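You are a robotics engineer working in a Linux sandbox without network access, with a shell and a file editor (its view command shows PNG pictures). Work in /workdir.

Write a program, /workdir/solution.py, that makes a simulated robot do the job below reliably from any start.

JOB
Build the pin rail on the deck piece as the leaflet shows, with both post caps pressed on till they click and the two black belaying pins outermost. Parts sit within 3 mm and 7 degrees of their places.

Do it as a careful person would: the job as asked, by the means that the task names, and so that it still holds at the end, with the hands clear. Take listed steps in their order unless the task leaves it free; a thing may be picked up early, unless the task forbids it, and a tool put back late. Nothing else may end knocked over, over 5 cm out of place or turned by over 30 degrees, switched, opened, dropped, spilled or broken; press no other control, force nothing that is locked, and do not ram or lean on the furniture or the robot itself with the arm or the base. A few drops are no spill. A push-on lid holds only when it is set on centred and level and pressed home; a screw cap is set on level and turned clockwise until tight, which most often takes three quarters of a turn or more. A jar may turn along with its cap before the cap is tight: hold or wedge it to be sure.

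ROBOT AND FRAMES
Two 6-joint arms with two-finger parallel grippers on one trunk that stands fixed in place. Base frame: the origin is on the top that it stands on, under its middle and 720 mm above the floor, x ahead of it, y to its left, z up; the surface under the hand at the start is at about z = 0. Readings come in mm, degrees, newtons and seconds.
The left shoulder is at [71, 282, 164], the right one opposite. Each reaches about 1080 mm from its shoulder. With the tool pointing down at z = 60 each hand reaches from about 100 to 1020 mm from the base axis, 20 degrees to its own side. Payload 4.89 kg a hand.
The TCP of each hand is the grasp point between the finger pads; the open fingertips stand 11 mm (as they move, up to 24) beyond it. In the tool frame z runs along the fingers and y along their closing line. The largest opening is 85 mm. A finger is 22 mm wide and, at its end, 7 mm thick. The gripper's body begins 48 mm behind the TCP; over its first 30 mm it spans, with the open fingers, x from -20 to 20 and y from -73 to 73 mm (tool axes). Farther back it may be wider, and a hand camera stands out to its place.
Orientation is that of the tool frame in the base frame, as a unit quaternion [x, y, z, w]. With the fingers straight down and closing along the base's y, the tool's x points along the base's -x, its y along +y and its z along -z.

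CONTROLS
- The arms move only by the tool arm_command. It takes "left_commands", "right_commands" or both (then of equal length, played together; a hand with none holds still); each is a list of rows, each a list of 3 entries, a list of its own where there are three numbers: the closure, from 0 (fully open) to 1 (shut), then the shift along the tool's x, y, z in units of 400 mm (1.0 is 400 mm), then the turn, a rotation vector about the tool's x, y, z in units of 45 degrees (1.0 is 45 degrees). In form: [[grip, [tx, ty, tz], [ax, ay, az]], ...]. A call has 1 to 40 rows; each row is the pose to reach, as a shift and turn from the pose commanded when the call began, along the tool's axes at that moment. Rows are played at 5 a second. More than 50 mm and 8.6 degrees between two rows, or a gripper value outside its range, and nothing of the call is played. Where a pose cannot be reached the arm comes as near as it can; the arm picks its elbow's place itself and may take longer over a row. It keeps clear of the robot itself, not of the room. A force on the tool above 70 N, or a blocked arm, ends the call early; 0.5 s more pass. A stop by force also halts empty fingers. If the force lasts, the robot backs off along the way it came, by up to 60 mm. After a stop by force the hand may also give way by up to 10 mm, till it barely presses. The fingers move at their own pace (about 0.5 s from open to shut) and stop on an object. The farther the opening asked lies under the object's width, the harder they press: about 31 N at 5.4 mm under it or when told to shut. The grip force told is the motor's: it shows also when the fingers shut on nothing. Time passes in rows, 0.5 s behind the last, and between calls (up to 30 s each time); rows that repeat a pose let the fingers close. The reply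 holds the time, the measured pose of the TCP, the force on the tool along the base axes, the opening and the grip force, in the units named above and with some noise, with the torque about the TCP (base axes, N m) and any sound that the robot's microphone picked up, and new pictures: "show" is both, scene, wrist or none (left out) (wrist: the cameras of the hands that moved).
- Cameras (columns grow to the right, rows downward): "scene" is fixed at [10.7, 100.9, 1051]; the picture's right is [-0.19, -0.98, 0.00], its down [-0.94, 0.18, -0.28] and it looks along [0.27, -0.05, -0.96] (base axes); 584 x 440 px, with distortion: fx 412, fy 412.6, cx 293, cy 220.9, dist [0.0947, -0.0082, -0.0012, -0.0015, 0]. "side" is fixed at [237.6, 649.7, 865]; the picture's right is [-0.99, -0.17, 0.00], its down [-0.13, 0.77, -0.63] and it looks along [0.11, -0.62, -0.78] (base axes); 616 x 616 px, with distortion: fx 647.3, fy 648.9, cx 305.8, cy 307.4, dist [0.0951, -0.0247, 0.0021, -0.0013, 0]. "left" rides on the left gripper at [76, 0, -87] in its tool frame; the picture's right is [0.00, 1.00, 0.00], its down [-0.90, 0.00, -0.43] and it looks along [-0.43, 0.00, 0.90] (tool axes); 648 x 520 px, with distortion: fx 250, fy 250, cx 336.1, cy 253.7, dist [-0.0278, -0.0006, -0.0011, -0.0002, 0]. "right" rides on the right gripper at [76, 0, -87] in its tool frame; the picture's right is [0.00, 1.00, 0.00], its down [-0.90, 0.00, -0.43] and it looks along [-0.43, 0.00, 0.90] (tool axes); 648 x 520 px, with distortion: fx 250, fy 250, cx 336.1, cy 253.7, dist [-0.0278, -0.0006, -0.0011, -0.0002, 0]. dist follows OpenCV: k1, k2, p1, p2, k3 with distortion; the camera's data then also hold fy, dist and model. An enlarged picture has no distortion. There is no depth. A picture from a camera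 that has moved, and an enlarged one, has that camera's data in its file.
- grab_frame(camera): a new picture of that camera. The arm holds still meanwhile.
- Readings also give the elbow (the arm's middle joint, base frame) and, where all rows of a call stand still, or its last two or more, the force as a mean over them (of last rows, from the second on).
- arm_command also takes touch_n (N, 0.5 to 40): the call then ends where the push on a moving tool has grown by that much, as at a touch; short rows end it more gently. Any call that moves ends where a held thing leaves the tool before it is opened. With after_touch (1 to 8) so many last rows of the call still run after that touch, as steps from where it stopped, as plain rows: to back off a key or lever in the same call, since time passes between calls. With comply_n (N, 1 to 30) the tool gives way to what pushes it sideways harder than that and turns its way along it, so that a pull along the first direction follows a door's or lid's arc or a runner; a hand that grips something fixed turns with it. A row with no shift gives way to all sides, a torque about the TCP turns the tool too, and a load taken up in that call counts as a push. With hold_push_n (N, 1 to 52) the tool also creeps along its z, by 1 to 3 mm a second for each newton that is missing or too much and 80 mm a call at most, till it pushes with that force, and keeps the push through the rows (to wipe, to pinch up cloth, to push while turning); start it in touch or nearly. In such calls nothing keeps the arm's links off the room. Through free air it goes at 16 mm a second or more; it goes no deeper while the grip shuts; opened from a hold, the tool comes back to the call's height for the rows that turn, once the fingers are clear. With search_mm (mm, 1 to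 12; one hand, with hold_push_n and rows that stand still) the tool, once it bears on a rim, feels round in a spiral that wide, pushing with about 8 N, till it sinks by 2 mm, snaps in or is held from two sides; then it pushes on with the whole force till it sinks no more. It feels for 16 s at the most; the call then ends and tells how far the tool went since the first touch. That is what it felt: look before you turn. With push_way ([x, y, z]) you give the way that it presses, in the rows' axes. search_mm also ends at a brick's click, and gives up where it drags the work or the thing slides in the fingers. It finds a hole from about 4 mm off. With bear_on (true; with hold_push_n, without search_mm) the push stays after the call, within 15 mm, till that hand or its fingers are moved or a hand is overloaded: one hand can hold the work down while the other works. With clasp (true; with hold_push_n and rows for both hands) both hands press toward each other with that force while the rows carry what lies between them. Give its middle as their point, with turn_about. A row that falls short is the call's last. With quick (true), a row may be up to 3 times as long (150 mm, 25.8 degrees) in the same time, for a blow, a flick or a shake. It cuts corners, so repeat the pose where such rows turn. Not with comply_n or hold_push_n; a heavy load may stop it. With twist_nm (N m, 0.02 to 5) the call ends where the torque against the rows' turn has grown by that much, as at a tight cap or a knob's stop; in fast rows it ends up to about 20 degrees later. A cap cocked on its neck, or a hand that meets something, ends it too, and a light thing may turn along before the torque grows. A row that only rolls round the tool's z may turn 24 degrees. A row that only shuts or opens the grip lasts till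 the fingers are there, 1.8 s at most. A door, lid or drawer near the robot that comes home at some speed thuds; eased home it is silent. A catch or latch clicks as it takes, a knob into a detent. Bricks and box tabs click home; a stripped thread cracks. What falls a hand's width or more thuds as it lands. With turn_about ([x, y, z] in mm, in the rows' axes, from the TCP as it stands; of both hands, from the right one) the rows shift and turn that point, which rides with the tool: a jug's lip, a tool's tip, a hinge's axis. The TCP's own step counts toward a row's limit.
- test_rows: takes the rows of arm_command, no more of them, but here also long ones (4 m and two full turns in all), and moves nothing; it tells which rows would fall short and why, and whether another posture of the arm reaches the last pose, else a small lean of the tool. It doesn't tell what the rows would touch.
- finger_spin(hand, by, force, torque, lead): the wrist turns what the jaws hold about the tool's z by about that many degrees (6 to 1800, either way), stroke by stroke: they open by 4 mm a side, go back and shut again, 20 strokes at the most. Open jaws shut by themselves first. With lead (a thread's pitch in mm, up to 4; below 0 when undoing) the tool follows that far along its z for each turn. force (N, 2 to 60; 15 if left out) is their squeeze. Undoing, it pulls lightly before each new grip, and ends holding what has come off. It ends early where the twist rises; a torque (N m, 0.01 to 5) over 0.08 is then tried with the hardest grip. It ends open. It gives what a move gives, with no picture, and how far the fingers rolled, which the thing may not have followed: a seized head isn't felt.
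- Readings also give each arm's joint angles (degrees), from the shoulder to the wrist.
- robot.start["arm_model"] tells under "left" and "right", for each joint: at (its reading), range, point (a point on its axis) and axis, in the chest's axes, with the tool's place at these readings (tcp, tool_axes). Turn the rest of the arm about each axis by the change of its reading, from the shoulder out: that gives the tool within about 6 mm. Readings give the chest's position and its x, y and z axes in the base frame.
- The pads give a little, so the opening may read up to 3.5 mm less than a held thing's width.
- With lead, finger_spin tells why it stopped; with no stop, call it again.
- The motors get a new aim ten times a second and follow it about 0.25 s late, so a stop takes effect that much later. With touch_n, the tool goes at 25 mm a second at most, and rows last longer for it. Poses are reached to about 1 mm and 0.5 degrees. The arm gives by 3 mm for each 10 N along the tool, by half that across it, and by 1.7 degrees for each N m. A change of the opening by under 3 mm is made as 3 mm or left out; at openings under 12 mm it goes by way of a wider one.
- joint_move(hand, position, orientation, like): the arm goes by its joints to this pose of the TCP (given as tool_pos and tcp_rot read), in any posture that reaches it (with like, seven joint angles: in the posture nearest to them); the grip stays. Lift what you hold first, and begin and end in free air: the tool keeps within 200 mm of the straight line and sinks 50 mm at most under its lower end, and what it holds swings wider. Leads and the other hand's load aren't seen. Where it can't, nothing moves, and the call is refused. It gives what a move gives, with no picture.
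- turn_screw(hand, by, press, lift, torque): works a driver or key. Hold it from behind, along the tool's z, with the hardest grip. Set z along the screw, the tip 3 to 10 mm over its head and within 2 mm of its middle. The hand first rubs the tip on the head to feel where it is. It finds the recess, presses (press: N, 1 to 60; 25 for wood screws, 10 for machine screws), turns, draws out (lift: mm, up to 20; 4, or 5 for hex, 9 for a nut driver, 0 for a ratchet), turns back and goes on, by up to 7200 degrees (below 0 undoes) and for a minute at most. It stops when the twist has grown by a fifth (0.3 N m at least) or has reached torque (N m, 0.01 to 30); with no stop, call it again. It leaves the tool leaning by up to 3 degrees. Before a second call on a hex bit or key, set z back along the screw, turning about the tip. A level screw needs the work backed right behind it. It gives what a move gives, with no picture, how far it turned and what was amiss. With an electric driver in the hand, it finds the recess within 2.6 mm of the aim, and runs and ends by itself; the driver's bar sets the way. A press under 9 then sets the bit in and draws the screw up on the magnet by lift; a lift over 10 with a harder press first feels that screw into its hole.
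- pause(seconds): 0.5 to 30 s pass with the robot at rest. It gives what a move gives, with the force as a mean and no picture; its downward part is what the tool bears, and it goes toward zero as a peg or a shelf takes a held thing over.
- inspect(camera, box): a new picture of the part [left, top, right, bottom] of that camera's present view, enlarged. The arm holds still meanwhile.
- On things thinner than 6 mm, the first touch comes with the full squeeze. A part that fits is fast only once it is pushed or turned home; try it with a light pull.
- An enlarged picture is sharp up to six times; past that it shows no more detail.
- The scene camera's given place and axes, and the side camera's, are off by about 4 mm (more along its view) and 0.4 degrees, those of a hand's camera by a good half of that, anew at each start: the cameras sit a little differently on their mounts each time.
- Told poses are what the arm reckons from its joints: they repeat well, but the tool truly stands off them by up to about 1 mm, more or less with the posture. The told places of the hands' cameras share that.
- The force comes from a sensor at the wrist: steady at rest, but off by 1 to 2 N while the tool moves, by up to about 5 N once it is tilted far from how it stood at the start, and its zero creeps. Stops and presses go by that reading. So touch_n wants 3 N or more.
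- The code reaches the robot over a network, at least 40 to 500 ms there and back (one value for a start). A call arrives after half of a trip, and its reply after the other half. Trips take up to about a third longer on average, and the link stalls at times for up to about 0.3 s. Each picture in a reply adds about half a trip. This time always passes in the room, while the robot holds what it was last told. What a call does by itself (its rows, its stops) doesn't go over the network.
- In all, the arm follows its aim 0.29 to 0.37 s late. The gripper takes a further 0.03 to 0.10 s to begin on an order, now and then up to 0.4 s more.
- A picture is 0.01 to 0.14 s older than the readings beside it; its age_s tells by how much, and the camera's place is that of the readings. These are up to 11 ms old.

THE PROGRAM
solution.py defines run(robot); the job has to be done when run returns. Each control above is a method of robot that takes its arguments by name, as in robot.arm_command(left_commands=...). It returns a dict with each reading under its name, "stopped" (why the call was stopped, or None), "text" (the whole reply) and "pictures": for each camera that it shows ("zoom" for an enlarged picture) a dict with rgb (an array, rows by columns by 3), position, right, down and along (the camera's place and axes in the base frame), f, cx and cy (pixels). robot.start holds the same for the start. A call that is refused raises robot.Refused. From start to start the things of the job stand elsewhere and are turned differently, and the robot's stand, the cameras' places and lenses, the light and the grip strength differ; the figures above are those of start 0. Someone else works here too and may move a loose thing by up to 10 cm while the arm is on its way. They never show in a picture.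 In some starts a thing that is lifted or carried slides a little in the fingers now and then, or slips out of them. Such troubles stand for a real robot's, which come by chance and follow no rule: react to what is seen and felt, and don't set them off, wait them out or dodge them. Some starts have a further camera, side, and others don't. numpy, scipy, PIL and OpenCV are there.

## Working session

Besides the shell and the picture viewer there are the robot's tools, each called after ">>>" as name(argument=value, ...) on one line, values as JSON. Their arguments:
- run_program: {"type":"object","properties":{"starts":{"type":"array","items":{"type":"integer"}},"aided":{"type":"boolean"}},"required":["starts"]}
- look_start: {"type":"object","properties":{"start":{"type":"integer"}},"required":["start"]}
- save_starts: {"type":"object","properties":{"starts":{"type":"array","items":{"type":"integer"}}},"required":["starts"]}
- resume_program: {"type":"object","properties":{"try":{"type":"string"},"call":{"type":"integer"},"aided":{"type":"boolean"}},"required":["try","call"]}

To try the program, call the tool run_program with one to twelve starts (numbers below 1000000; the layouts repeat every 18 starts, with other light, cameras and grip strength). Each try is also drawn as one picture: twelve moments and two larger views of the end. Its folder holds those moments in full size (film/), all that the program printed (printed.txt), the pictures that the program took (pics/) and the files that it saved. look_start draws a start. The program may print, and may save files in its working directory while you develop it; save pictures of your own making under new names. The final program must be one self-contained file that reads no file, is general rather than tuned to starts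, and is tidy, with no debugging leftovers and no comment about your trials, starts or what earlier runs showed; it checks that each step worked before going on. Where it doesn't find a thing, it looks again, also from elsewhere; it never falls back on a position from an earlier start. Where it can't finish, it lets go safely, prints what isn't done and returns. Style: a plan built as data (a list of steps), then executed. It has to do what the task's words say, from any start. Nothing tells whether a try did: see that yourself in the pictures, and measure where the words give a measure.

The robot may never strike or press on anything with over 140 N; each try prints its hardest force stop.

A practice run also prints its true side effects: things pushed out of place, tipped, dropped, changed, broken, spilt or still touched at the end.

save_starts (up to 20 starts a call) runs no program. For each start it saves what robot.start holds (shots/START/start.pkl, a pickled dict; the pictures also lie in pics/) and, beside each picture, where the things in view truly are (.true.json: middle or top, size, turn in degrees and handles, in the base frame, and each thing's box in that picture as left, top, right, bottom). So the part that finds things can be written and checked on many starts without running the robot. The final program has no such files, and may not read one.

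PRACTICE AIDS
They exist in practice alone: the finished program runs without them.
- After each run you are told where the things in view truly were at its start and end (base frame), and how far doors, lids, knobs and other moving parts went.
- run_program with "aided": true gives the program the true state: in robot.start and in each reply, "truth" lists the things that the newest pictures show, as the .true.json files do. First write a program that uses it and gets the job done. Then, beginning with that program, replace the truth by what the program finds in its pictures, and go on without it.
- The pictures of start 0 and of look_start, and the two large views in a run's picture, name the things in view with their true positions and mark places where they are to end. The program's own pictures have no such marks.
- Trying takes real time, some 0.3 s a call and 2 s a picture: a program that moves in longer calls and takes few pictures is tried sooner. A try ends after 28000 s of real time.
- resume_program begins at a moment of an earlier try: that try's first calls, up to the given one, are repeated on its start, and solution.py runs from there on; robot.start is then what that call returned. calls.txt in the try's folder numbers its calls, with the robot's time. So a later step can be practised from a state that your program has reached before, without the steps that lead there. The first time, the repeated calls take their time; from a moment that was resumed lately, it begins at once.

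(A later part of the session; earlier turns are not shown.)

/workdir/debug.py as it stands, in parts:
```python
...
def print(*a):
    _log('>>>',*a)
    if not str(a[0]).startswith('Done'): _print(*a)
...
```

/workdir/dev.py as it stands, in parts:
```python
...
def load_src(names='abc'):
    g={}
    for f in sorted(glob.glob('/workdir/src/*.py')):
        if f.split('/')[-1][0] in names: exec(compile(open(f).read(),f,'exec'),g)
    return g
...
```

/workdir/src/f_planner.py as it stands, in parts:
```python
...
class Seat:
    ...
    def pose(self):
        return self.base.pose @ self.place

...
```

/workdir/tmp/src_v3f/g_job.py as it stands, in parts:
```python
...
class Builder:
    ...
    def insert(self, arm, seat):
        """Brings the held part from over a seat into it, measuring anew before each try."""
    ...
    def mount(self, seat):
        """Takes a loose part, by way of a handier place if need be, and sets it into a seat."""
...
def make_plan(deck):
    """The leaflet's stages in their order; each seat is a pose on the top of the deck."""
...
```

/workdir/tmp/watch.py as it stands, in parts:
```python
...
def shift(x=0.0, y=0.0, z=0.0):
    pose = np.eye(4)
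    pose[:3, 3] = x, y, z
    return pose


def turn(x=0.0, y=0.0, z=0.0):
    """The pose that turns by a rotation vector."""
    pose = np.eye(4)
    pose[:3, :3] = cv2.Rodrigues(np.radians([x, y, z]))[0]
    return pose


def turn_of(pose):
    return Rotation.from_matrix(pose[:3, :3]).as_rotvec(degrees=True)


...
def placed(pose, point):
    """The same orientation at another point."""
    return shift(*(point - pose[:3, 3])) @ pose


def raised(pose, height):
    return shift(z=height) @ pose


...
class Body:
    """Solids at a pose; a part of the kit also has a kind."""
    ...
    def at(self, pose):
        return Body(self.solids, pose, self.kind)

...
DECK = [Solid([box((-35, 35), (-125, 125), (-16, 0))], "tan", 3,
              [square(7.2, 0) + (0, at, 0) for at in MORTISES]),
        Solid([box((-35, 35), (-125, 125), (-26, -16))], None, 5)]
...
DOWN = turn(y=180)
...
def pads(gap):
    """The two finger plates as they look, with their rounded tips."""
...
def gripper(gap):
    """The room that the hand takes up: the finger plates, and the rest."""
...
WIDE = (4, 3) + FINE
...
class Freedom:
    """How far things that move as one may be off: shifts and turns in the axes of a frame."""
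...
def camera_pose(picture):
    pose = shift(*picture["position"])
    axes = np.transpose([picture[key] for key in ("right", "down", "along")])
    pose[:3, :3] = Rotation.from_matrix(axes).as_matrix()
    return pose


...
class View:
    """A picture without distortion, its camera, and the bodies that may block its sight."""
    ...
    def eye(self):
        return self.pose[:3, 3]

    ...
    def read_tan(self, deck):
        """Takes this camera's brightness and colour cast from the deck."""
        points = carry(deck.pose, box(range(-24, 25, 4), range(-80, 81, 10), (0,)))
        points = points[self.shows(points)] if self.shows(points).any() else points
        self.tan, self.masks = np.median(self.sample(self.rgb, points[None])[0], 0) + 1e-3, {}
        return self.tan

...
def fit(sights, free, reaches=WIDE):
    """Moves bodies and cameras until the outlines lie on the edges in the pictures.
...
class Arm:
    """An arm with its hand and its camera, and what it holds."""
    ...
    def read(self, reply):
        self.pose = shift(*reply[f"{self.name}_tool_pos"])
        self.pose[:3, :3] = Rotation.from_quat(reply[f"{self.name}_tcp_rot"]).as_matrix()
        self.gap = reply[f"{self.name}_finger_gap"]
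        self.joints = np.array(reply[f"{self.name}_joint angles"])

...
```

```bash
cd /workdir && cat debug.py; cat src/b_models.py; sed -n 1,70p src/f_planner.py
```

```text
# ======== development only: logging, overlays, replies
import pickle as _pk, time as _time, traceback as _tb, sys as _sys
np.set_printoptions(precision=2, suppress=True, linewidth=200)
_LOG=[]; _REC=[]; _N=[0,0]; _TRUTH=[None]; _CLOCK=[0]; _OUT=['']; _SAMPLES=[]
def _log(*a): _LOG.append(f'[{_N[0]} {_CLOCK[0]:.0f}s] '+' '.join(str(x) for x in a))
def _P(p): return f'{p[:3,3].round(1)} z{p[:3,2].round(2)} x{p[:3,0].round(2)}'
class _Proxy:
    def __init__(s,r): s.r=r; s.start=dict(r.start); s.Refused=r.Refused; _REC.append(s.strip(s.start))
    def strip(s,r):
        r=dict(r)
        if r.get('pictures'): r['pictures']={k:{**p,'rgb':None} for k,p in r['pictures'].items()}
        return r
    def __getattr__(s,n):
        def f(**k):
            try: r=getattr(s.r,n)(**k)
            except s.Refused as e: _N[0]+=1; _REC.append(str(e)); _log('REFUSED',n,e); raise
            _N[0]+=1; _REC.append(s.strip(r)); _CLOCK[0]=r.get('clock',_CLOCK[0])
            if r.get('truth'): _TRUTH[0]=r['truth']
            if n=='arm_command':
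                h='left' if 'left_commands' in k else 'right'
                extra=[l for l in r['text'].splitlines() if not l.startswith(('left_','right_','clock','chest','left joints','right joints','stopped in','stops so far','hardest'))]
                _log('   cmd',h,len(k[h+'_commands']),{a:b for a,b in k.items() if 'commands' not in a} or '',r[h+'_tool_pos'],'F',r[h+'_force'],'gap',r[h+'_finger_gap'],*extra,(r['stopped'] or '')[:70])
            elif n=='test_rows' and 'every' not in r['text']: _log('   test',r['text'][:170])
            return r
        return f
def _overlay(view,bodies,tag):
    im=np.uint8(255*(np.clip(view.rgb,0,255)/255)**.75)[...,::-1].copy()
    for b in bodies:
        for s in b.solids:
            if not s.colour: continue
            p,o,d=find_edges(view,b,s,0.5)
            if not len(p): continue
            for q,e,t in zip(view.pixels(p),d,2.5*np.hypot(.12,.5*view.grain(p))):
                cv2.circle(im,(int(q[0]*16),int(q[1]*16)),16,(0,255,0) if abs(e)<t else (255,0,255),-1,cv2.LINE_AA,4)
    _N[1]+=1; cv2.putText(im,f'{view.n} {tag}',(5,20),0,.6,(0,255,255),2); cv2.imwrite(f'{_OUT[0]}o{_N[1]:03d}_{view.n}_{tag.split()[0]}.jpg',im)
    _SAMPLES.append((view.n,tag,view.pose,view.tan,[(b.kind.name if b.kind else b.solids[0].colour,b.pose) for b in bodies],view.hand,view.state))
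def _wrap(owner,name,after):
    old=owner[name] if isinstance(owner,dict) else getattr(owner,name)
    def new(*a,**k):
        t=_time.process_time(); r=old(*a,**k); after(r,_time.process_time()-t,*a,**k); return r
    owner.__setitem__(name,new) if isinstance(owner,dict) else setattr(owner,name,new)
_Q=[0,0]
def _true(part):
    c=[np.array(t['centre']) for t in _TRUTH[0] or [] if 'centre' in t]
    return 'err '+str(min((part.centre-x for x in c),key=norm).round(1)) if c else ''
def _look(v,t,b,arm,pts): v.n=_N[0]; v.hand=(arm.pose,arm.gap); v.state=([x.pose for x in b.fixtures],[(p.kind.name,p.pose) for p in b.parts]); b.views=getattr(b,'views',[])[-3:]+[v]
_wrap(Bench,'look',_look)
_wrap(globals(),'fit',lambda r,t,*a:_Q.__setitem__(0,r))
_wrap(globals(),'match',lambda r,t,*a:_Q.__setitem__(1,r))
def _cal(r,t,b,arm):
    _log('calibrated',arm.name,f'{_Q[0]:.2f}',arm.mount[:3,3],turn_of(arm.mount),'deck',b.deck.pose[:3,3],turn_of(b.deck.pose),'leaflet',b.leaflet.pose[:2,3],arm.tan)
    _overlay(b.views[-2],[b.deck],'caldeck'); _overlay(b.views[-1],[Body(pads(arm.gap),arm.pose)],'calpads')
_wrap(Bench,'calibrate',_cal)
def _hold(r,t,b,views):
    _log('holders',[p.kind.name for p in b.parts])
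    for v in views:
        _overlay(v,b.parts,'survey')
        for k in b.missing(): _log('  blobs',v.n,k.name,[(round(float(x.likeness),2),x.spot.round().tolist()) for x in b.leads([v],k)])
_wrap(Bench,'check_holders',_hold)
_wrap(Bench,'face',lambda r,t,b,pts,*a:_log('face',r.name,f'{t:.1f}s',middle_of(pts).round(),'from',(r.pose@r.camera)[:3,3].round(),'lean',round(lean_of(r.pose))))
def _loc(r,t,views,kind,near):
    q=match(views,r.at(r.pose),Freedom(r.pose,.1,.1,.1,.1,.1,.1),FINE) if r else 0
    _log('locate',kind.name,near.round(),f'{t:.1f}s',r and f'{r.centre.round(1)} {_P(r.pose)} q {q:.2f} fill {filled(views,r):.2f} {_true(r)}')
    for v in views: _overlay(v,[r] if r else [],f'locate {kind.name} {q:.2f}')
_wrap(globals(),'locate',_loc)
def _trk(r,t,vs,b,f,ranges=()):
    name=b.kind.name if b.kind else 'deck'; tag=('held' if len(vs)==1 else 'held2') if ranges else 'track'; h=inv(vs[0].hand[0])@b.pose
    _log(tag,name,f'{t:.1f}s q {r:.2f} fill {filled(vs,b):.2f}',b.centre.round(1),_true(b),'inhand',h[:3,3],np.degrees(h[:3,2]))
    for v in vs: _overlay(v,[b],f'{tag} {name} {r:.2f}')
_wrap(globals(),'track',_trk)
_fit=fit
def fit(sights,free,*a):
    fr=_sys._getframe(1); v=sights[0][0]; before=v.pose; r=_fit(sights,free,*a)
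    if fr.f_code.co_name=='find_deck': _log(f'deck q {r:.2f}',_P(sights[0][1].pose)); _overlay(v,[b for _,b in sights],f'deck {r:.2f}')
    if fr.f_code.co_name=='aligns':
        f=list(free.values())[0]; C=inv(f.frame)@before@inv(v.pose)@f.frame; first=f.spread[0]>1
        _log('sight' if first else '  rim',f'q {r:.2f}',C[:3,3],turn_of(C))
        if first: _overlay(v,[b for _,b in sights],f'sight {r:.2f}')
    return r
def _mf(r,t,part,seat):
    who=_sys._getframe(2).f_code.co_name
    if who in('measure','shows_at','lower'): _log('misfit',who,part.kind.name,np.round(r,2),f'q {_Q[1]:.2f}')
    if who=='shows_at': _overlay(_sys._getframe(2).f_locals['view'],[part],f'seated {part.kind.name} {_Q[1]:.2f}')
_wrap(globals(),'misfit',_mf)
def _G(r): return f'{r.arm.name} tool {_P(r.part.pose@r.grip)} grip {_P(r.grip)} {span(r.part,r.grip)} {r.opening} back {r.back}'
_wrap(Planner,'next_move',lambda r,t,s,parts,seat:_log('MOVE',seat.kind.name,f'{t:.1f}s',r and ('SEAT' if r[1] is seat else type(r[1]).__name__+' '+_P(r[1].pose))+' '+_G(r[0])))
_wrap(Builder,'hover',lambda r,t,s,arm,goals:_log('hover',f'{t:.1f}s',_P(arm.pose),'lean',round(lean_of(arm.pose))))
_print=print
def print(*a):
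    _log('>>>',*a)
    if not str(a[0]).startswith('Done'): _print(*a)
_run=run
def run(robot):
    t=_time.process_time()
    try: _run(_Proxy(robot))
    except BaseException: _log(_tb.format_exc()); _print(_tb.format_exc()[-900:])
    finally:
        _log('cpu',_time.process_time()-t)
        open(_OUT[0]+'log.txt','w').write('\n'.join(_LOG)+'\n'); _pk.dump(_SAMPLES,open(_OUT[0]+'samples.pkl','wb'))
        if not _OUT[0]:
            for r in _REC:
                if isinstance(r,dict):
                    for p in (r.get('pictures') or {}).values(): p['rgb']=None
            _pk.dump(_REC,open('replies.pkl','wb'))
# ---------------------------------------------------------------- the kit and the robot

BOARD_TOP = 9.0
DECK_ON_BOARD = shift(x=-10, z=26)
MORTISES = (-104, 104)
PIN_HOLES = (-70, -42, -14, 14, 42, 70)
CAP_HEIGHT = 24.4


def block(half, low, high, bevel=0.6):
    """A square block with eased edges."""
    inner = (bevel - half, half - bevel)
    return swept(box(inner, inner, (low + bevel, high - bevel)),
                 np.vstack([np.eye(3), -np.eye(3)]) * bevel)


def post_solids():
    blocks = [block(11, 15, 36), block(11, 70, 80)]
    tenons = lathe(square, [(5.5, 0), (7, 1.5), (7, 15)], [(6, 80), (6, 92.5), (4.5, 94)])
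    turning = lathe(circle, [(10, 36), (7, 40)], [(7, 40), (10.5, 50), (7, 66)],
                    [(7, 66), (10, 70)])
    stud = lathe(circle, [(3, 94), (3, 100.5), (1.8, 102.2)])
    return [Solid(blocks + tenons + turning, "red"), Solid(stud, "brass", 0.8)]


def rail_solids():
    """The rail lies along z; its holes run along x."""
    faces = [turn(y=90), turn(y=-90)]
    bar = carry(faces[0], swept(box((-117, 117), (-10, 10), (-7, 7)), circle(3, 0, 12)))
    holes = [square(6.35, 7) + (at, 0, 0) for at in MORTISES]
    holes += [circle(3.3, 7, 16) + (at, 0, 0) for at in PIN_HOLES]
    return [Solid([bar], "brown", 3, [carry(face, ring) for face in faces for ring in holes])]


def cap_solids():
    shoulder, belly, crown = ridges = (10, 12), (8, 18.4), (6.5, 22.4)
    pieces = lathe(circle, [(10, 0), shoulder, (6, 14.4)],
                   [(6, 14.4), belly, crown, (2, CAP_HEIGHT)])
    return [Solid(pieces, "brass", rims=[circle(*ridge) for ridge in ridges])]


def pin_solids(colour):
    return [Solid(lathe(circle, [(1.4, 0), (3, 3), (3, 32)], [(5.5, 32), (5.5, 34), (3.8, 37)],
                        [(3.8, 37), (6, 53), (4.8, 59), (1.8, 61)]), colour)]


def holders(spots, half, height, bore):
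    """The sockets on the board in which parts stand upright."""
    solid = Solid(lathe(square, [(half, 0), (half, height)]), "grey", rims=[square(bore, height)])
    return [Body([solid], shift(x, y)) for x, y in spots]


# A kind of part has its long axis along z.
#   spins and flips: the turns about z and about x that leave it the same
#   grips: where along z it is held for seating, and depth: how far from the fingertips
#   push: the force in N that ends its descent into a seat
#   holders: the sockets in which it can stand, in the board's frame
Kind = namedtuple("Kind", "name solids spins flips grips depth push holders")
ROUND = range(0, 360, 30)
POST = Kind("post", post_solids(), (0, 90, 180, 270), (0,), (75,), 19, 12,
            holders([(50, 175), (50, 230)], 13, 12, 7.3))
RAIL = Kind("rail", rail_solids(), (0, 180), (0, 180), (0, 18, -18, 36, -36, 55, -55), 5, 8, [])
CAP = Kind("cap", cap_solids(), ROUND, (0,), (6, 9), 4, 6, [])
WOODEN_PIN = Kind("wooden pin", pin_solids("yellow"), ROUND, (0,), (52,), 13, 4,
                  holders(product((-75, -10, 55), (-175, -230)), 10, 22, 3.3))
BLACK_PIN = WOODEN_PIN._replace(name="black pin", solids=pin_solids("black"))

BOARD = [Solid([box((-125, 125), (-260, 260), (-0.5, 0))], "blue", 8),
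         Solid([box((-125, 125), (-260, 260), (-BOARD_TOP, -0.5))]
               + [holder.extent for holder in POST.holders + WOODEN_PIN.holders], None, 5)]
DECK = [Solid([box((-35, 35), (-125, 125), (-16, 0))], "tan", 3,
              [square(7.2, 0) + (0, at, 0) for at in MORTISES]),
        Solid([box((-35, 35), (-125, 125), (-26, -16))], None, 5)]
SHEET = np.array([[-96, -210, 3], [-96, 210, 3], [56, 210, 265], [56, -210, 265]], float)
LEAFLET = [Solid([swept(np.vstack([SHEET, box((-96, 97), (-210, 210), (0,))]), square(5, 0))],
                 None, 10)]
TRUNK = [Solid(lathe(circle, [(52, 0), (52, 80)])
               + [box((-100, 78), (-32, 32), (75, 115)),
                  swept(square(22, 0), [(-12, 0, 110), (-130, 0, 620)])], None, 8)]

OPEN = 85
DOWN = turn(y=180)
LINK_RADIUS = 60
RIGHT_WALL = -515


def room(front, right):
    """The bench top, and the nearest that the walls of its corner can be."""
    across, along, high = (-900, 900), (-400, 1200), (0, 900)
    return [Body([Solid([slab], None, 400)]) for slab in (
        box(along, across, (-200, 0)), box((front, front + 400), across, high),
        box(along, (right - 400, right), high))]


def fingertip(gap):
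    """How far the fingertips stand beyond the TCP at an opening."""
    return np.sqrt(57.15 ** 2 - (gap / 2 - 5.2) ** 2) - 32.8


def pads(gap):
    """The two finger plates as they look, with their rounded tips."""
    tip, rounding = fingertip(gap), carry(turn(x=90), circle(5, 0))
    faces = (gap / 2, gap / 2 + 6.5)
    plate = np.vstack([swept(box((-6, 6), faces, (tip - 5,)), rounding),
                       box((-11, 11), faces, (tip - 37.5,))])
    return [Solid([plate, plate * (1, -1, 1)], "finger", 1.0)]


@lru_cache(maxsize=None)
def gripper(gap):
    """The room that the hand takes up: the finger plates, and the rest."""
    tip, y = fingertip(gap), gap / 2
    plate = box((-11, 11), (y, y + 7), (tip - 38, tip))
    finger = [box((-9, 9), (y + 6, y + 14), (tip - 40, tip - 5)),
              np.vstack([box((-20, 20), (y + 2, y + 14), (tip - 37,)),
                         box((-20, 20), (y + 31,), (tip - 42,)),
                         box((-20, 20), (8, 62 + y / 4), (tip - 84, tip - 102))])]
    rest = [box((-20, 20), (-20, 20), (-85, -48)), box((-58, 0), (-19, 19), (-124, -83)),
            np.vstack([circle(40, -78, 12), circle(40, -170, 12)]),
            box((38, 101), (-17, 17), (-130, -85))]
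    return [Solid([plate, plate * (1, -1, 1)], None, 2.5),
            Solid(finger + [piece * (1, -1, 1) for piece in finger] + rest, None, 5)]


# ---------------------------------------------------------------- choosing a move

HOVER = 20
LIFT = 45
LET_GO = 7
MOST_LEAN = 70
LEANS = range(-165, 180, 15)
# Where the fingertips' middle may be instead of right on a part: to the side, and how deep.
LIGHT_HOLDS = ((0, 3.5), (4, 7), (6, 5), (7.5, 3.5), (1.5, 3), (-1.5, 3), (-6, 3.5), (8, 2.5),
               (0, 2))

# grip: the tool's pose on the part     opening: the gap before     back: the way in and out
Grasp = namedtuple("Grasp", "arm part grip opening back")


def span(part, grip):
    """A part's width between the fingers."""
    return min(round(np.ptp(part.corners @ grip[:3, 1])), OPEN - LET_GO)


def upward(pose):
    """The direction that leads up in the plane of a tool's finger plates."""
    return unit(UP - pose[2, 1] * pose[:3, 1])


def grips(part, way, height):
    """The tool's poses on a part for one direction and height, the firmest first."""
    kind, downhill = part.kind, -np.sign((part.pose @ way)[2, 0])
    holds = [(0, kind.depth), (0, kind.depth / 2 + 1), *LIGHT_HOLDS]
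    if kind is RAIL:
        holds += [(0, 1), (0, -1)]
    tip = fingertip(span(part, way))
    return [shift(z=height) @ way @ shift(-across * downhill, 0, depth - tip)
            for across, depth in holds]


class Seat:
    """Where a kind of part fits into a base, and how high over that it first touches.

    The limits are for the hand's lean, and for how far the held part may push the seat aside.
    """

    most_tip = 0

    def __init__(self, kind, base, place, entry, most_lean=MOST_LEAN, most_bend=1.0):
        self.kind, self.base, self.place = kind, base, place
        self.entry, self.most_lean, self.most_bend = entry, most_lean, most_bend
        self.twists = [turn(x=flip) @ turn(z=spin) for flip in kind.flips for spin in kind.spins]

    @property
    def pose(self):
        return self.base.pose @ self.place

    @property
    def part(self):
        return Body(self.kind.solids, self.pose, self.kind)

    def framing(self, part):
        """Points round a part and round the mouth of the seat, for a picture to take in."""
        mouth = self.pose[:3, 3] + circle(38 if self.kind is POST else 28, self.entry)
        return np.vstack([mouth, swept(part.extent, box((-8, 8), (-8, 8), (0, 10)))])

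    def ways(self):
        """The directions from which fingers may shut on the part, with heights and costs."""
        return [(turn(z=spin) @ turn(y=180 + lean), self.kind.grips, 0)
                for spin, lean in product(self.kind.spins, LEANS)]

    def least_lean(self, way):
        lean = min(lean_of(self.pose @ twist @ way) for twist in self.twists)
        return max(0, lean - self.most_tip)
```

```bash
cd /workdir; cat tmp/zm.py; grep -c inspect runs/030_start200/calls.txt; grep -n -E "inspect|grab_frame" runs/030_start200/calls.txt | awk '{print $1}' | tr '\n' ' ' | cut -c1-900; echo; ls runs/030_start200/pics | grep png | sort -n | tr '\n' ' ' | cut -c1-1500; echo; head -c 1500 runs/030_start200/printed.txt; cat dev.py | head -30
```

```text
import cv2,numpy as np,glob,sys
run='/workdir/runs/'+sys.argv[1]
calls=[int(l.split()[0]) for l in open(run+'/calls.txt') if 'inspect' in l]
F=dict(zip(calls,sorted(glob.glob(run+'/pics/*_zoom.png'),key=lambda f:int(f.split('/')[-1].split('_')[0]))))
ns=[n for n in calls if n>=int(sys.argv[2])][:int(sys.argv[3])]
ims=[]
for n in ns:
    im=cv2.resize(cv2.imread(F[n]),(389,312)); im=np.uint8(255*(im/255)**.75); cv2.putText(im,str(n),(5,22),0,.7,(0,255,255),2); ims.append(im)
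cv2.imwrite('/workdir/tmp/m.jpg',np.vstack([np.hstack(ims[i:i+5]) for i in range(0,len(ns),5)]))
181
1:1 8:8 9:9 16:16 17:17 23:23 27:27 31:31 36:36 41:41 46:46 53:53 57:57 62:62 71:71 76:76 79:79 84:84 93:93 98:98 101:101 106:106 115:115 121:121 124:124 129:129 139:139 144:144 147:147 152:152 161:161 165:165 168:168 174:174 183:183 187:187 196:196 201:201 211:211 217:217 221:221 223:223 229:229 234:234 244:244 248:248 251:251 256:256 266:266 270:270 273:273 278:278 288:288 292:292 295:295 300:300 310:310 314:314 317:317 319:319 322:322 327:327 337:337 341:341 345:345 347:347 352:352 360:360 362:362 364:364 368:368 372:372 376:376 381:381 385:385 390:390 394:394 398:398 402:402 425:425 440:440 444:444 448:448 454:454 460:460 465:465 470:470 474:474 497:497 512:512 516:516 521:521 526:526 531:531 547:547 551:551 555:555 559:559 564:564 569:569 575:575 581:581 585:585 589:589 593:593 598:598 605:605 612:612 616:616 620:620 625:625 630:630 634:634 639:639 644:644 648:648 653:653 660:660 66

000_left.png 000_right.png 000_scene.png 000_side.png 001_scene.png 010_zoom.png 011_zoom.png 019_zoom.png 020_zoom.png 027_zoom.png 032_zoom.png 036_zoom.png 042_zoom.png 049_zoom.png 055_zoom.png 064_zoom.png 069_zoom.png 075_zoom.png 086_zoom.png 092_zoom.png 095_zoom.png 101_zoom.png 111_zoom.png 117_zoom.png 121_zoom.png 127_zoom.png 137_zoom.png 144_zoom.png 148_zoom.png 153_zoom.png 165_zoom.png 170_zoom.png 174_zoom.png 179_zoom.png 189_zoom.png 193_zoom.png 197_zoom.png 203_zoom.png 213_zoom.png 217_zoom.png 227_zoom.png 233_zoom.png 244_zoom.png 250_zoom.png 255_zoom.png 257_zoom.png 263_zoom.png 268_zoom.png 279_zoom.png 284_zoom.png 287_zoom.png 292_zoom.png 303_zoom.png 308_zoom.png 311_zoom.png 316_zoom.png 327_zoom.png 331_zoom.png 334_zoom.png 339_zoom.png 350_zoom.png 354_zoom.png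 358_zoom.png 360_zoom.png 363_zoom.png 368_zoom.png 379_zoom.png 383_zoom.png 387_zoom.png 389_zoom.png 395_zoom.png 403_zoom.png 405_zoom.png 407_zoom.png 411_zoom.png 416_zoom.png 420_zoom.png 425_zoom.png 429_zoom.png 434_zoom.png 439_zoom.png 443_zoom.png 447_zoom.png 471_zoom.png 486_zoom.png 490_zoom.png 495_zoom.png 501_zoom.png 507_zoom.png 512_zoom.png 518_zoom.png 522_zoom.png 545_zoom.png 561_zoom.png 565_zoom.png 570_zoom.png 576_zoom.png 581_zoom.png 597_zoom.png 602_zoom.png 606_zoom.png 610_zoom.png 615_zoom.png 620_zoom.png 626_zoom.png 633_zoom.png 637_zoom.png 641_zoom.png 645_zoom.png 650_zoom.png 658_zoom.png 665_zoom.png 669_zoom.png 673_zoom.png 678_zoom.png 68

Done: set the right post
Done: set the left post
Done: lay the rail
Done: set the right cap
Done: set the left cap
Done: press the right cap
Done: press the left cap
Done: set a black pin in hole 1
Done: set a wooden pin in hole 2
Done: set a wooden pin in hole 3
Done: set a wooden pin in hole 4
Done: set a wooden pin in hole 5
Done: set a black pin in hole 6
Trouble with 'set a wooden pin in hole 4': the wooden pin has left its seat
Trouble with 'set a wooden pin in hole 4': the wooden pin slipped out of the fingers
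Trouble with 'set a wooden pin in hole 4': the wooden pin is not to be seen where it was
Trouble with 'set a wooden pin in hole 4': the wooden pin slipped out of the fingers
Trouble with 'set a wooden pin in hole 4': the wooden pin is not to be seen where it was
Trouble with 'set a wooden pin in hole 4': the wooden pin is not to be seen where it was
Trouble with 'set the right cap': the cap has left its seat
Trouble with 'set the left cap': the cap has left its seat
Trouble with 'set a wooden pin in hole 2': the wooden pin has left its seat
Trouble with 'set a wooden pin in hole 3': the wooden pin has left its seat
Trouble with 'set a wooden pin in hole 5': the wooden pin has left its seat
Trouble with 'set the right cap': the cap was not reached, as the fingers touched something
Trouble with 'set the right cap': the cap was not reached, as the fingers touched something
Trouble with 'set the right cap': the cap was not reached, as the fingers touched something
Trimport pickle, glob, sys, time
def load_src(names='abc'):
    g={}
    for f in sorted(glob.glob('/workdir/src/*.py')):
        if f.split('/')[-1][0] in names: exec(compile(open(f).read(),f,'exec'),g)
    return g
def overlay(g,view,bodies,reach=0.5):
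    import numpy as np, cv2
    im=np.uint8(255*(np.clip(view.rgb,0,255)/255)**.75)[...,::-1].copy()
    for b in bodies:
        for s in b.solids:
            if not s.colour: continue
            p,o,d=g['find_edges'](view,b,s,reach)
            if not len(p): continue
            tol=2.5*np.hypot(.12,.5*view.grain(p))
            for q,e,t in zip(view.pixels(p),d,tol):
                cv2.circle(im,(int(q[0]*16),int(q[1]*16)),14,(0,255,0) if abs(e)<t else (255,0,255),-1,cv2.LINE_AA,4)
    return im
def sheet(ims,out,cols=3):
    import numpy as np, cv2
    h=max(i.shape[0] for i in ims); w=max(i.shape[1] for i in ims)
    W=np.zeros((h*((len(ims)+cols-1)//cols),w*cols,3),np.uint8)
    for k,i in enumerate(ims): W[h*(k//cols):h*(k//cols)+i.shape[0],w*(k%cols):w*(k%cols)+i.shape[1]]=i
    if W.shape[1]>1950: W=cv2.resize(W,None,fx=1950/W.shape[1],fy=1950/W.shape[1],interpolation=cv2.INTER_AREA)
    cv2.imwrite(out,W)
```

>>> save_starts(starts=[200])

```text
shots/200: start.pkl, pics/000_scene.true.json, pics/000_right.true.json, pics/000_left.true.json, pics/000_side.true.json
```

```bash
cd /workdir && cat runs/030_start200/pics/350_zoom.json; python3 tmp/zm.py 030_start200 310 5
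```

```text
{"position": [295.0, 58.9, 284.0], "right": [0.8654, 0.5011, 0.0001], "down": [0.452, -0.7808, 0.4314], "along": [0.2161, -0.3733, -0.9022], "f": 901.5, "cx": 320.5, "cy": 157.8, "age_s": 0.026}
```

View /workdir/tmp/m.jpg

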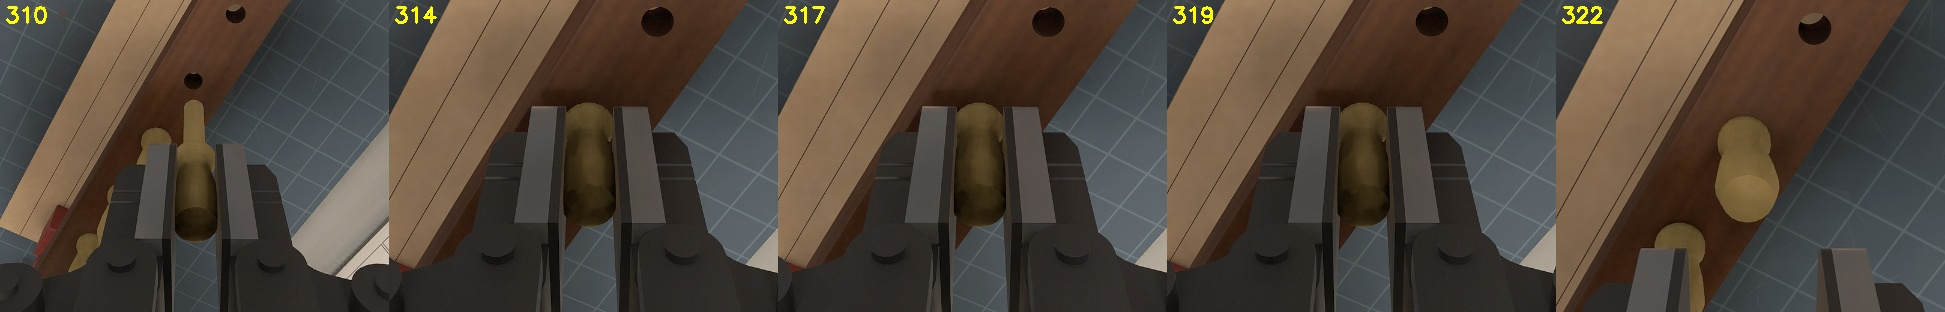

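```bash
cd /workdir && cat > tmp/rock.py <<'E'
import sys,json,glob,pickle,cv2,numpy as np
sys.path.insert(0,'/workdir')
from dev import *
g=load_src('abcdefg'); globals().update({k:v for k,v in g.items() if not k.startswith('__')})
np.set_printoptions(precision=2,suppress=True,linewidth=200)
run='/workdir/runs/030_start200'
calls=[int(l.split()[0]) for l in open(run+'/calls.txt') if 'inspect' in l]
F=dict(zip(calls,sorted(glob.glob(run+'/pics/*_zoom.png'),key=lambda f:int(f.split('/')[-1].split('_')[0]))))
def pic(n):
    p=json.load(open(F[n][:-3]+'json')); p['rgb']=cv2.imread(F[n])[...,::-1]; return p
S=pickle.load(open('/workdir/shots/200/start.pkl','rb'))
class R: start=S
arm=Arm(R,'right')
T=json.load(open('/workdir/shots/200/pics/000_scene.true.json'))
T=T if isinstance(T,list) else T['things']
d=[t for t in T if 'deck' in t['name']]; print(d)
deck=Body(DECK,shift(330,-50,35))
def hand(p): return camera_pose(p)@inv(arm.camera)
p8,p9=pic(8),pic(9)
far=View(p8,blockers=[Body(gripper(83),hand(p8))]); near=View(p9); near.tan=far.read_tan(deck)
free={deck:Freedom(deck.pose,15,15,.01,.001,.001,2)}
fit([(far,deck)],free,(25,15,8,4)); free.update(dict.fromkeys((far,near),Freedom(near.pose,3,3,3,.25,.25,.25)))
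print(fit([(far,deck),(near,Body(pads(85.3),hand(p9)))],free,(6,)+WIDE)); mount=inv(hand(p9)@arm.camera)@near.pose
print('deck',deck.pose[:3,3],turn_of(deck.pose),'mount',mount[:3,3],turn_of(mount))
plan=make_plan(deck)
for n in [c for c in calls if 200<=c<=354]:
    p=pic(n); H=hand(p)
    if abs(H[0,3]-deck.pose[0,3])>12 or H[2,3]>230 or H[2,3]<100: continue
    parts=[s.seat.part for s in plan if s.stage in(1,2,4)]
    k=np.argmin([abs(s.seat.pose[1,3]-H[1,3]) for s in plan[7:]]); seat=plan[7+k].seat
    pins=[s.seat.part for s in plan[7:7+k+1]]; pins.append(pins[-1].at(raised(pins[-1].pose,max(0,H[2,3]-146))))
    v=View(p,mount,far.tan,[deck]+parts+pins+[Body(gripper(10),H)])
    start=v.pose; frame=raised(placed(np.eye(4),seat.pose[:3,3]),32)
    def off(): return (start@inv(v.pose)@frame-frame)[:3,3]
    q=fit([(v,b) for b in [deck]+parts[:3]],{v:Freedom(frame,2,2,.7,.15,.15,.4)}); a=off(); mid=v.pose
    q2=fit([(v,parts[2])],{v:Freedom(frame,.5,.5,.01,.01,.01,.1)}); b=off()
    v.pose=mid; q3=fit([(v,deck)],{v:Freedom(frame,.5,.5,.01,.01,.01,.1)}); c=off()
    v.pose=start; fit([(v,parts[2])],{v:Freedom(frame,2,2,.01,.01,.01,.3)}); e=off()
    v.pose=start; fit([(v,deck)],{v:Freedom(frame,2,.01,.01,.01,.01,.1)}); f=off()
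    print(n,k+1,'hand',(H-seat.pose)[:3,3],turn_of(H@inv(turn(z=30)@DOWN))[:2],'all',a,'rail',b[:2],'deck',c[:1],'| fixed z: rail',e[:2],'deck',f[:1],f'{q:.2f} {q2:.2f} {q3:.2f}')
E
python3 tmp/rock.py 2>&1 | cut -c1-260 | head -50
```

```text
[{'name': 'deck piece', 'centre': [330.0, -50.0, 22.0], 'size': [250.0, 70.0, 26.0], 'yaw': -90.0, 'tilt': 0, 'foot_top_z': [9.0, 35.0], 'box': [204, 219, 312, 322]}]
0.9075342465753424
deck [331.63 -48.86  35.  ] [ 0.   -0.    0.03] mount [-0.13  0.53 -3.96] [ 0.11 -0.19 -0.06]
211 1 hand [  1.11  -0.3  115.92] [0.28 0.04] all [ 0.03 -0.62  0.35] rail [ 0.   -0.57] deck [0.12] | fixed z: rail [ 0.09 -0.64] deck [0.58] 0.98 0.99 1.00
217 1 hand [ 1.19 -1.34 63.28] [ 0.46 -0.32] all [ 0.56 -0.24  0.8 ] rail [ 0.56 -0.2 ] deck [0.48] | fixed z: rail [ 0.79 -0.41] deck [0.42] 0.99 1.00 1.00
221 1 hand [ 1.53 -1.88 63.41] [ 0.46 -0.26] all [ 0.94 -0.81  0.65] rail [ 0.97 -0.83] deck [0.8] | fixed z: rail [ 1.14 -1.03] deck [0.48] 1.00 1.00 1.00
223 1 hand [ 1.27 -1.78 63.43] [ 0.48 -0.28] all [ 0.81 -0.77  0.63] rail [ 0.83 -0.79] deck [0.67] | fixed z: rail [ 1.01 -0.97] deck [0.46] 1.00 1.00 1.00
229 1 hand [  0.36  -1.76 113.13] [ 0.48 -0.88] all [ 1.04 -0.33  0.75] rail [ 1.04 -0.28] deck [0.95] | fixed z: rail [ 1.2  -0.46] deck [0.84] 0.97 0.97 1.00
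244 2 hand [  1.78  -0.93 115.38] [-0.21 -0.14] all [ 0.76 -0.15  0.83] rail [ 0.77 -0.11] deck [0.59] | fixed z: rail [ 0.93 -0.28] deck [0.34] 0.99 0.99 1.00
248 2 hand [ 1.72 -0.68 63.5 ] [ 0.1  -0.15] all [ 0.89 -0.07  0.87] rail [ 0.9  -0.04] deck [0.76] | fixed z: rail [ 1.14 -0.28] deck [0.47] 1.00 1.00 1.00
251 2 hand [  1.63  -0.88 113.3 ] [ 0.1  -0.16] all [ 0.81 -0.34  0.92] rail [ 0.81 -0.3 ] deck [0.66] | fixed z: rail [ 1.   -0.48] deck [0.44] 1.00 1.00 1.00
256 1 hand [   0.42 -160.15   51.17] [-0.27  0.23] all [0. 0. 0.] rail [0. 0.] deck [0.] | fixed z: rail [0. 0.] deck [0.] 0.00 0.00 0.00
266 3 hand [  1.54  -0.03 115.12] [-0.07 -0.3 ] all [ 0.78 -0.09  0.9 ] rail [ 0.79 -0.05] deck [0.62] | fixed z: rail [ 0.97 -0.23] deck [0.37] 0.99 0.99 1.00
270 3 hand [ 1.59 -0.12 63.19] [-0.11 -0.27] all [ 0.91 -0.03  0.82] rail [ 0.93 -0.02] deck [0.71] | fixed z: rail [ 1.16 -0.26] deck [0.35] 1.00 1.00 1.00
273 3 hand [  1.72  -0.02 113.2 ] [-0.09 -0.28] all [0.98 0.15 0.76] rail [0.99 0.18] deck [0.82] | fixed z: rail [1.14 0.02] deck [0.61] 1.00 1.00 1.00
288 4 hand [  0.77  -0.09 115.52] [0.19 0.15] all [0.91 0.09 0.77] rail [0.92 0.11] deck [0.77] | fixed z: rail [ 1.08 -0.04] deck [0.63] 1.00 1.00 1.00
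292 4 hand [ 1.74 -0.53 63.64] [0.16 0.14] all [ 0.89 -0.04  0.71] rail [ 0.9  -0.04] deck [0.71] | fixed z: rail [ 1.1  -0.26] deck [0.47] 1.00 1.00 1.00
295 4 hand [  1.19  -0.52 113.45] [0.18 0.13] all [0.77 0.08 0.73] rail [0.78 0.1 ] deck [0.59] | fixed z: rail [ 0.92 -0.05] deck [0.39] 1.00 1.00 1.00
300 1 hand [   0.76 -105.4    51.06] [-0.18 -0.23] all [ 0. -0.  0.] rail [ 0. -0.] deck [0.] | fixed z: rail [ 0. -0.] deck [0.] 0.00 0.00 0.00
310 5 hand [  1.64   0.45 114.58] [-0.   -0.11] all [ 1.02 -0.04  0.69] rail [ 1.03 -0.03] deck [0.82] | fixed z: rail [ 1.16 -0.18] deck [0.59] 1.00 1.00 1.00
314 5 hand [ 2.06 -0.02 62.91] [ 0.53 -0.62] all [1.63 0.15 0.88] rail [1.67 0.15] deck [1.21] | fixed z: rail [ 1.91 -0.12] deck [0.53] 1.00 1.00 1.00
317 5 hand [ 2.56  0.13 63.21] [ 0.45 -0.61] all [2.32 0.14 0.67] rail [2.32 0.15] deck [0.96] | fixed z: rail [ 2.51 -0.05] deck [0.39] 0.71 0.98 1.00
319 5 hand [ 1.67 -0.29 63.1 ] [ 0.56 -0.62] all [1.34 0.   0.93] rail [ 1.38 -0.  ] deck [0.94] | fixed z: rail [ 1.65 -0.28] deck [0.25] 1.00 1.00 1.00
322 5 hand [  1.6   -0.61 112.88] [ 0.53 -0.6 ] all [ 0.32 -0.27  0.54] rail [ 0.32 -0.28] deck [0.38] | fixed z: rail [ 0.44 -0.39] deck [0.51] 1.00 1.00 0.93
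337 6 hand [  1.51  -0.14 115.79] [0.05 0.22] all [-0.04 -0.   -0.06] rail [-0.08 -0.  ] deck [0.04] | fixed z: rail [-0.05 -0.  ] deck [0.45] 0.98 1.00 0.99
341 6 hand [ 0.99 -1.37 60.69] [1.23 0.27] all [0.55 0.   0.23] rail [0.56 0.  ] deck [0.5] | fixed z: rail [0.61 0.  ] deck [0.45] 1.00 1.00 0.93
345 6 hand [ 1.43 -1.67 60.41] [1.25 0.25] all [ 0.84 -0.    0.3 ] rail [ 0.85 -0.  ] deck [0.77] | fixed z: rail [ 0.94 -0.  ] deck [0.61] 1.00 1.00 0.93
347 6 hand [  0.83  -1.31 115.84] [1.21 0.23] all [0.31 0.   0.  ] rail [0.31 0.  ] deck [0.33] | fixed z: rail [0.33 0.  ] deck [0.44] 1.00 1.00 1.00
```

```bash
cd /workdir && cat > tmp/posediff.py <<'E'
import sys,json,glob,pickle,numpy as np
sys.path.insert(0,'/workdir')
from dev import *
g=load_src('abcd'); globals().update({k:v for k,v in g.items() if not k.startswith('__')})
np.set_printoptions(precision=2,suppress=True,linewidth=200)
first=True
for run in sorted(glob.glob('/workdir/runs/026_*')):
    Rs=pickle.load(open(run+'/replies.pkl','rb'))
    class R: start=Rs[0]
    arms={n:Arm(R,n) for n in('right','left')}; D={n:[] for n in arms}
    for k in range(2,len(Rs)):
        r,p=Rs[k],Rs[k-1]
        if isinstance(r,dict) and 'zoom' in (r.get('pictures') or {}) and isinstance(p,dict):
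            if first: print(r.keys(), r['text'][:300]); print(p['text'][:700]); first=False
            for n,a in arms.items():
                if n+'_tool_pos' not in p: continue
                a.read(p); H=camera_pose(r['pictures']['zoom'])@inv(a.camera)
                if norm((H-a.pose)[:3,3])<20 and a.pose[2,3]<170: D[n].append(np.r_[(inv(a.pose)@H)[:3,3],turn_of(inv(a.pose)@H)])
    for n in arms:
        d=np.array(D[n])
        if len(d): print(run[-12:],n,len(d),d.mean(0),d.std(0))
E
python3 tmp/posediff.py | cut -c1-250 | head -60
```

```text
dict_keys(['stopped', 'text', '1.89 times; it has an f, cx and cy of its own', 'truth', 'pictures']) 1.89 times; it has an f, cx and cy of its own
clock: 13.2
left_tool_pos: [540.3, 469.6, 370.1]
left_tcp_rot: [0.0, 1.0, 0.001, 0.0]
left_force: [-0.1, -0.7, -0.4]
left_mean force: [-0.07, -0.57, -0.09]
left_torque: [0.12, -0.03, 0.0]
left_finger_gap: 85.2
left_grip_force: 0.1
left_joint angles: [-22.0, -3.7, 0.0, 90.1, 86.4, 90.1, -22.0]
left_elbow: [37.0, 403.1, 588.0]
right_tool_pos: [280.5, -54.1, 252.8]
right_tcp_rot: [0.002, 0.998, -0.002, 0.067]
right_force: [0.4, 0.0, -0.1]
right_mean force: [0.35, 0.0, -0.07]
right_torque: [0.03, 0.06, -0.02]
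right_finger_gap: 85.2
right_grip_force: 0.1
right_joint angles: [43.9, -12.2, 0.0, 116.4, 109.6, 95.5, 43.9]
right_elbow: [-9.0, -477.0, 578.9]
right joints allow a turn about the tool's z
/026_start48 right 21 [-0.24 -0.17  0.12 -0.04 -0.05 -0.03] [0.26 0.22 0.17 0.06 0.04 0.06]
/026_start48 left 39 [-0.12  0.03 -0.09 -0.01  0.01  0.02] [0.22 0.19 0.2  0.05 0.07 0.05]
/026_start56 right 32 [-0.01 -0.11  0.21  0.06  0.05 -0.04] [0.43 0.27 0.28 0.12 0.14 0.07]
/026_start56 left 22 [ 0.04  0.1  -0.02  0.08  0.   -0.01] [0.34 0.17 0.19 0.11 0.11 0.06]
/026_start57 right 4 [ 0.09  0.09  0.15 -0.01  0.02 -0.04] [0.06 0.14 0.08 0.05 0.06 0.02]
/026_start57 left 40 [ 0.1  -0.12  0.37 -0.04  0.06  0.02] [0.32 0.18 0.18 0.05 0.06 0.04]
/026_start61 right 4 [ 0.05 -0.11  0.11 -0.02  0.02  0.  ] [0.15 0.22 0.11 0.1  0.04 0.05]
/026_start61 left 34 [-0.08 -0.27 -0.02  0.02  0.02  0.03] [0.27 0.17 0.2  0.06 0.11 0.06]
/026_start64 right 4 [-0.03  0.13  0.36 -0.04  0.03  0.  ] [0.16 0.15 0.15 0.08 0.04 0.05]
/026_start64 left 27 [ 0.06 -0.27 -0.12  0.03 -0.01 -0.02] [0.23 0.17 0.18 0.07 0.07 0.05]
/026_start65 right 37 [-0.37  0.18 -0.18 -0.02 -0.02 -0.02] [0.33 0.29 0.19 0.07 0.08 0.05]
/026_start65 left 51 [ 0.07 -0.06 -0.15 -0.03  0.06 -0.01] [0.31 0.17 0.22 0.07 0.07 0.05]
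/026_start66 right 12 [ 0.13 -0.28  0.21  0.08  0.04 -0.01] [0.27 0.26 0.21 0.06 0.06 0.05]
/026_start66 left 20 [-0.02 -0.03 -0.25  0.05  0.02  0.02] [0.18 0.15 0.15 0.06 0.05 0.05]
/026_start67 right 9 [-0.11 -0.02 -0.05  0.07 -0.01 -0.04] [0.29 0.17 0.16 0.04 0.05 0.04]
/026_start67 left 35 [ 0.04 -0.15 -0.21  0.03  0.05  0.04] [0.19 0.13 0.12 0.05 0.04 0.06]
/026_start68 right 4 [ 0.05  0.07  0.23  0.01 -0.05 -0.03] [0.16 0.34 0.11 0.08 0.06 0.06]
/026_start68 left 37 [ 0.08 -0.15 -0.04 -0.    0.03 -0.04] [0.28 0.12 0.21 0.06 0.06 0.05]
/026_start69 right 3 [-0.26 -0.23 -0.29 -0.05 -0.05 -0.01] [0.09 0.12 0.04 0.03 0.04 0.01]
/026_start69 left 43 [-0.28  0.02 -0.13  0.01 -0.03  0.02] [0.21 0.19 0.17 0.07 0.05 0.04]
/026_start70 right 4 [ 0.35  0.11  0.31 -0.03 -0.    0.01] [0.18 0.27 0.1  0.02 0.04 0.03]
/026_start70 left 27 [ 0.25 -0.33  0.01  0.    0.04 -0.03] [0.19 0.17 0.13 0.04 0.08 0.04]
/026_start71 left 28 [ 0.17 -0.01 -0.31  0.03 -0.02 -0.  ] [0.22 0.18 0.16 0.07 0.08 0.04]
```

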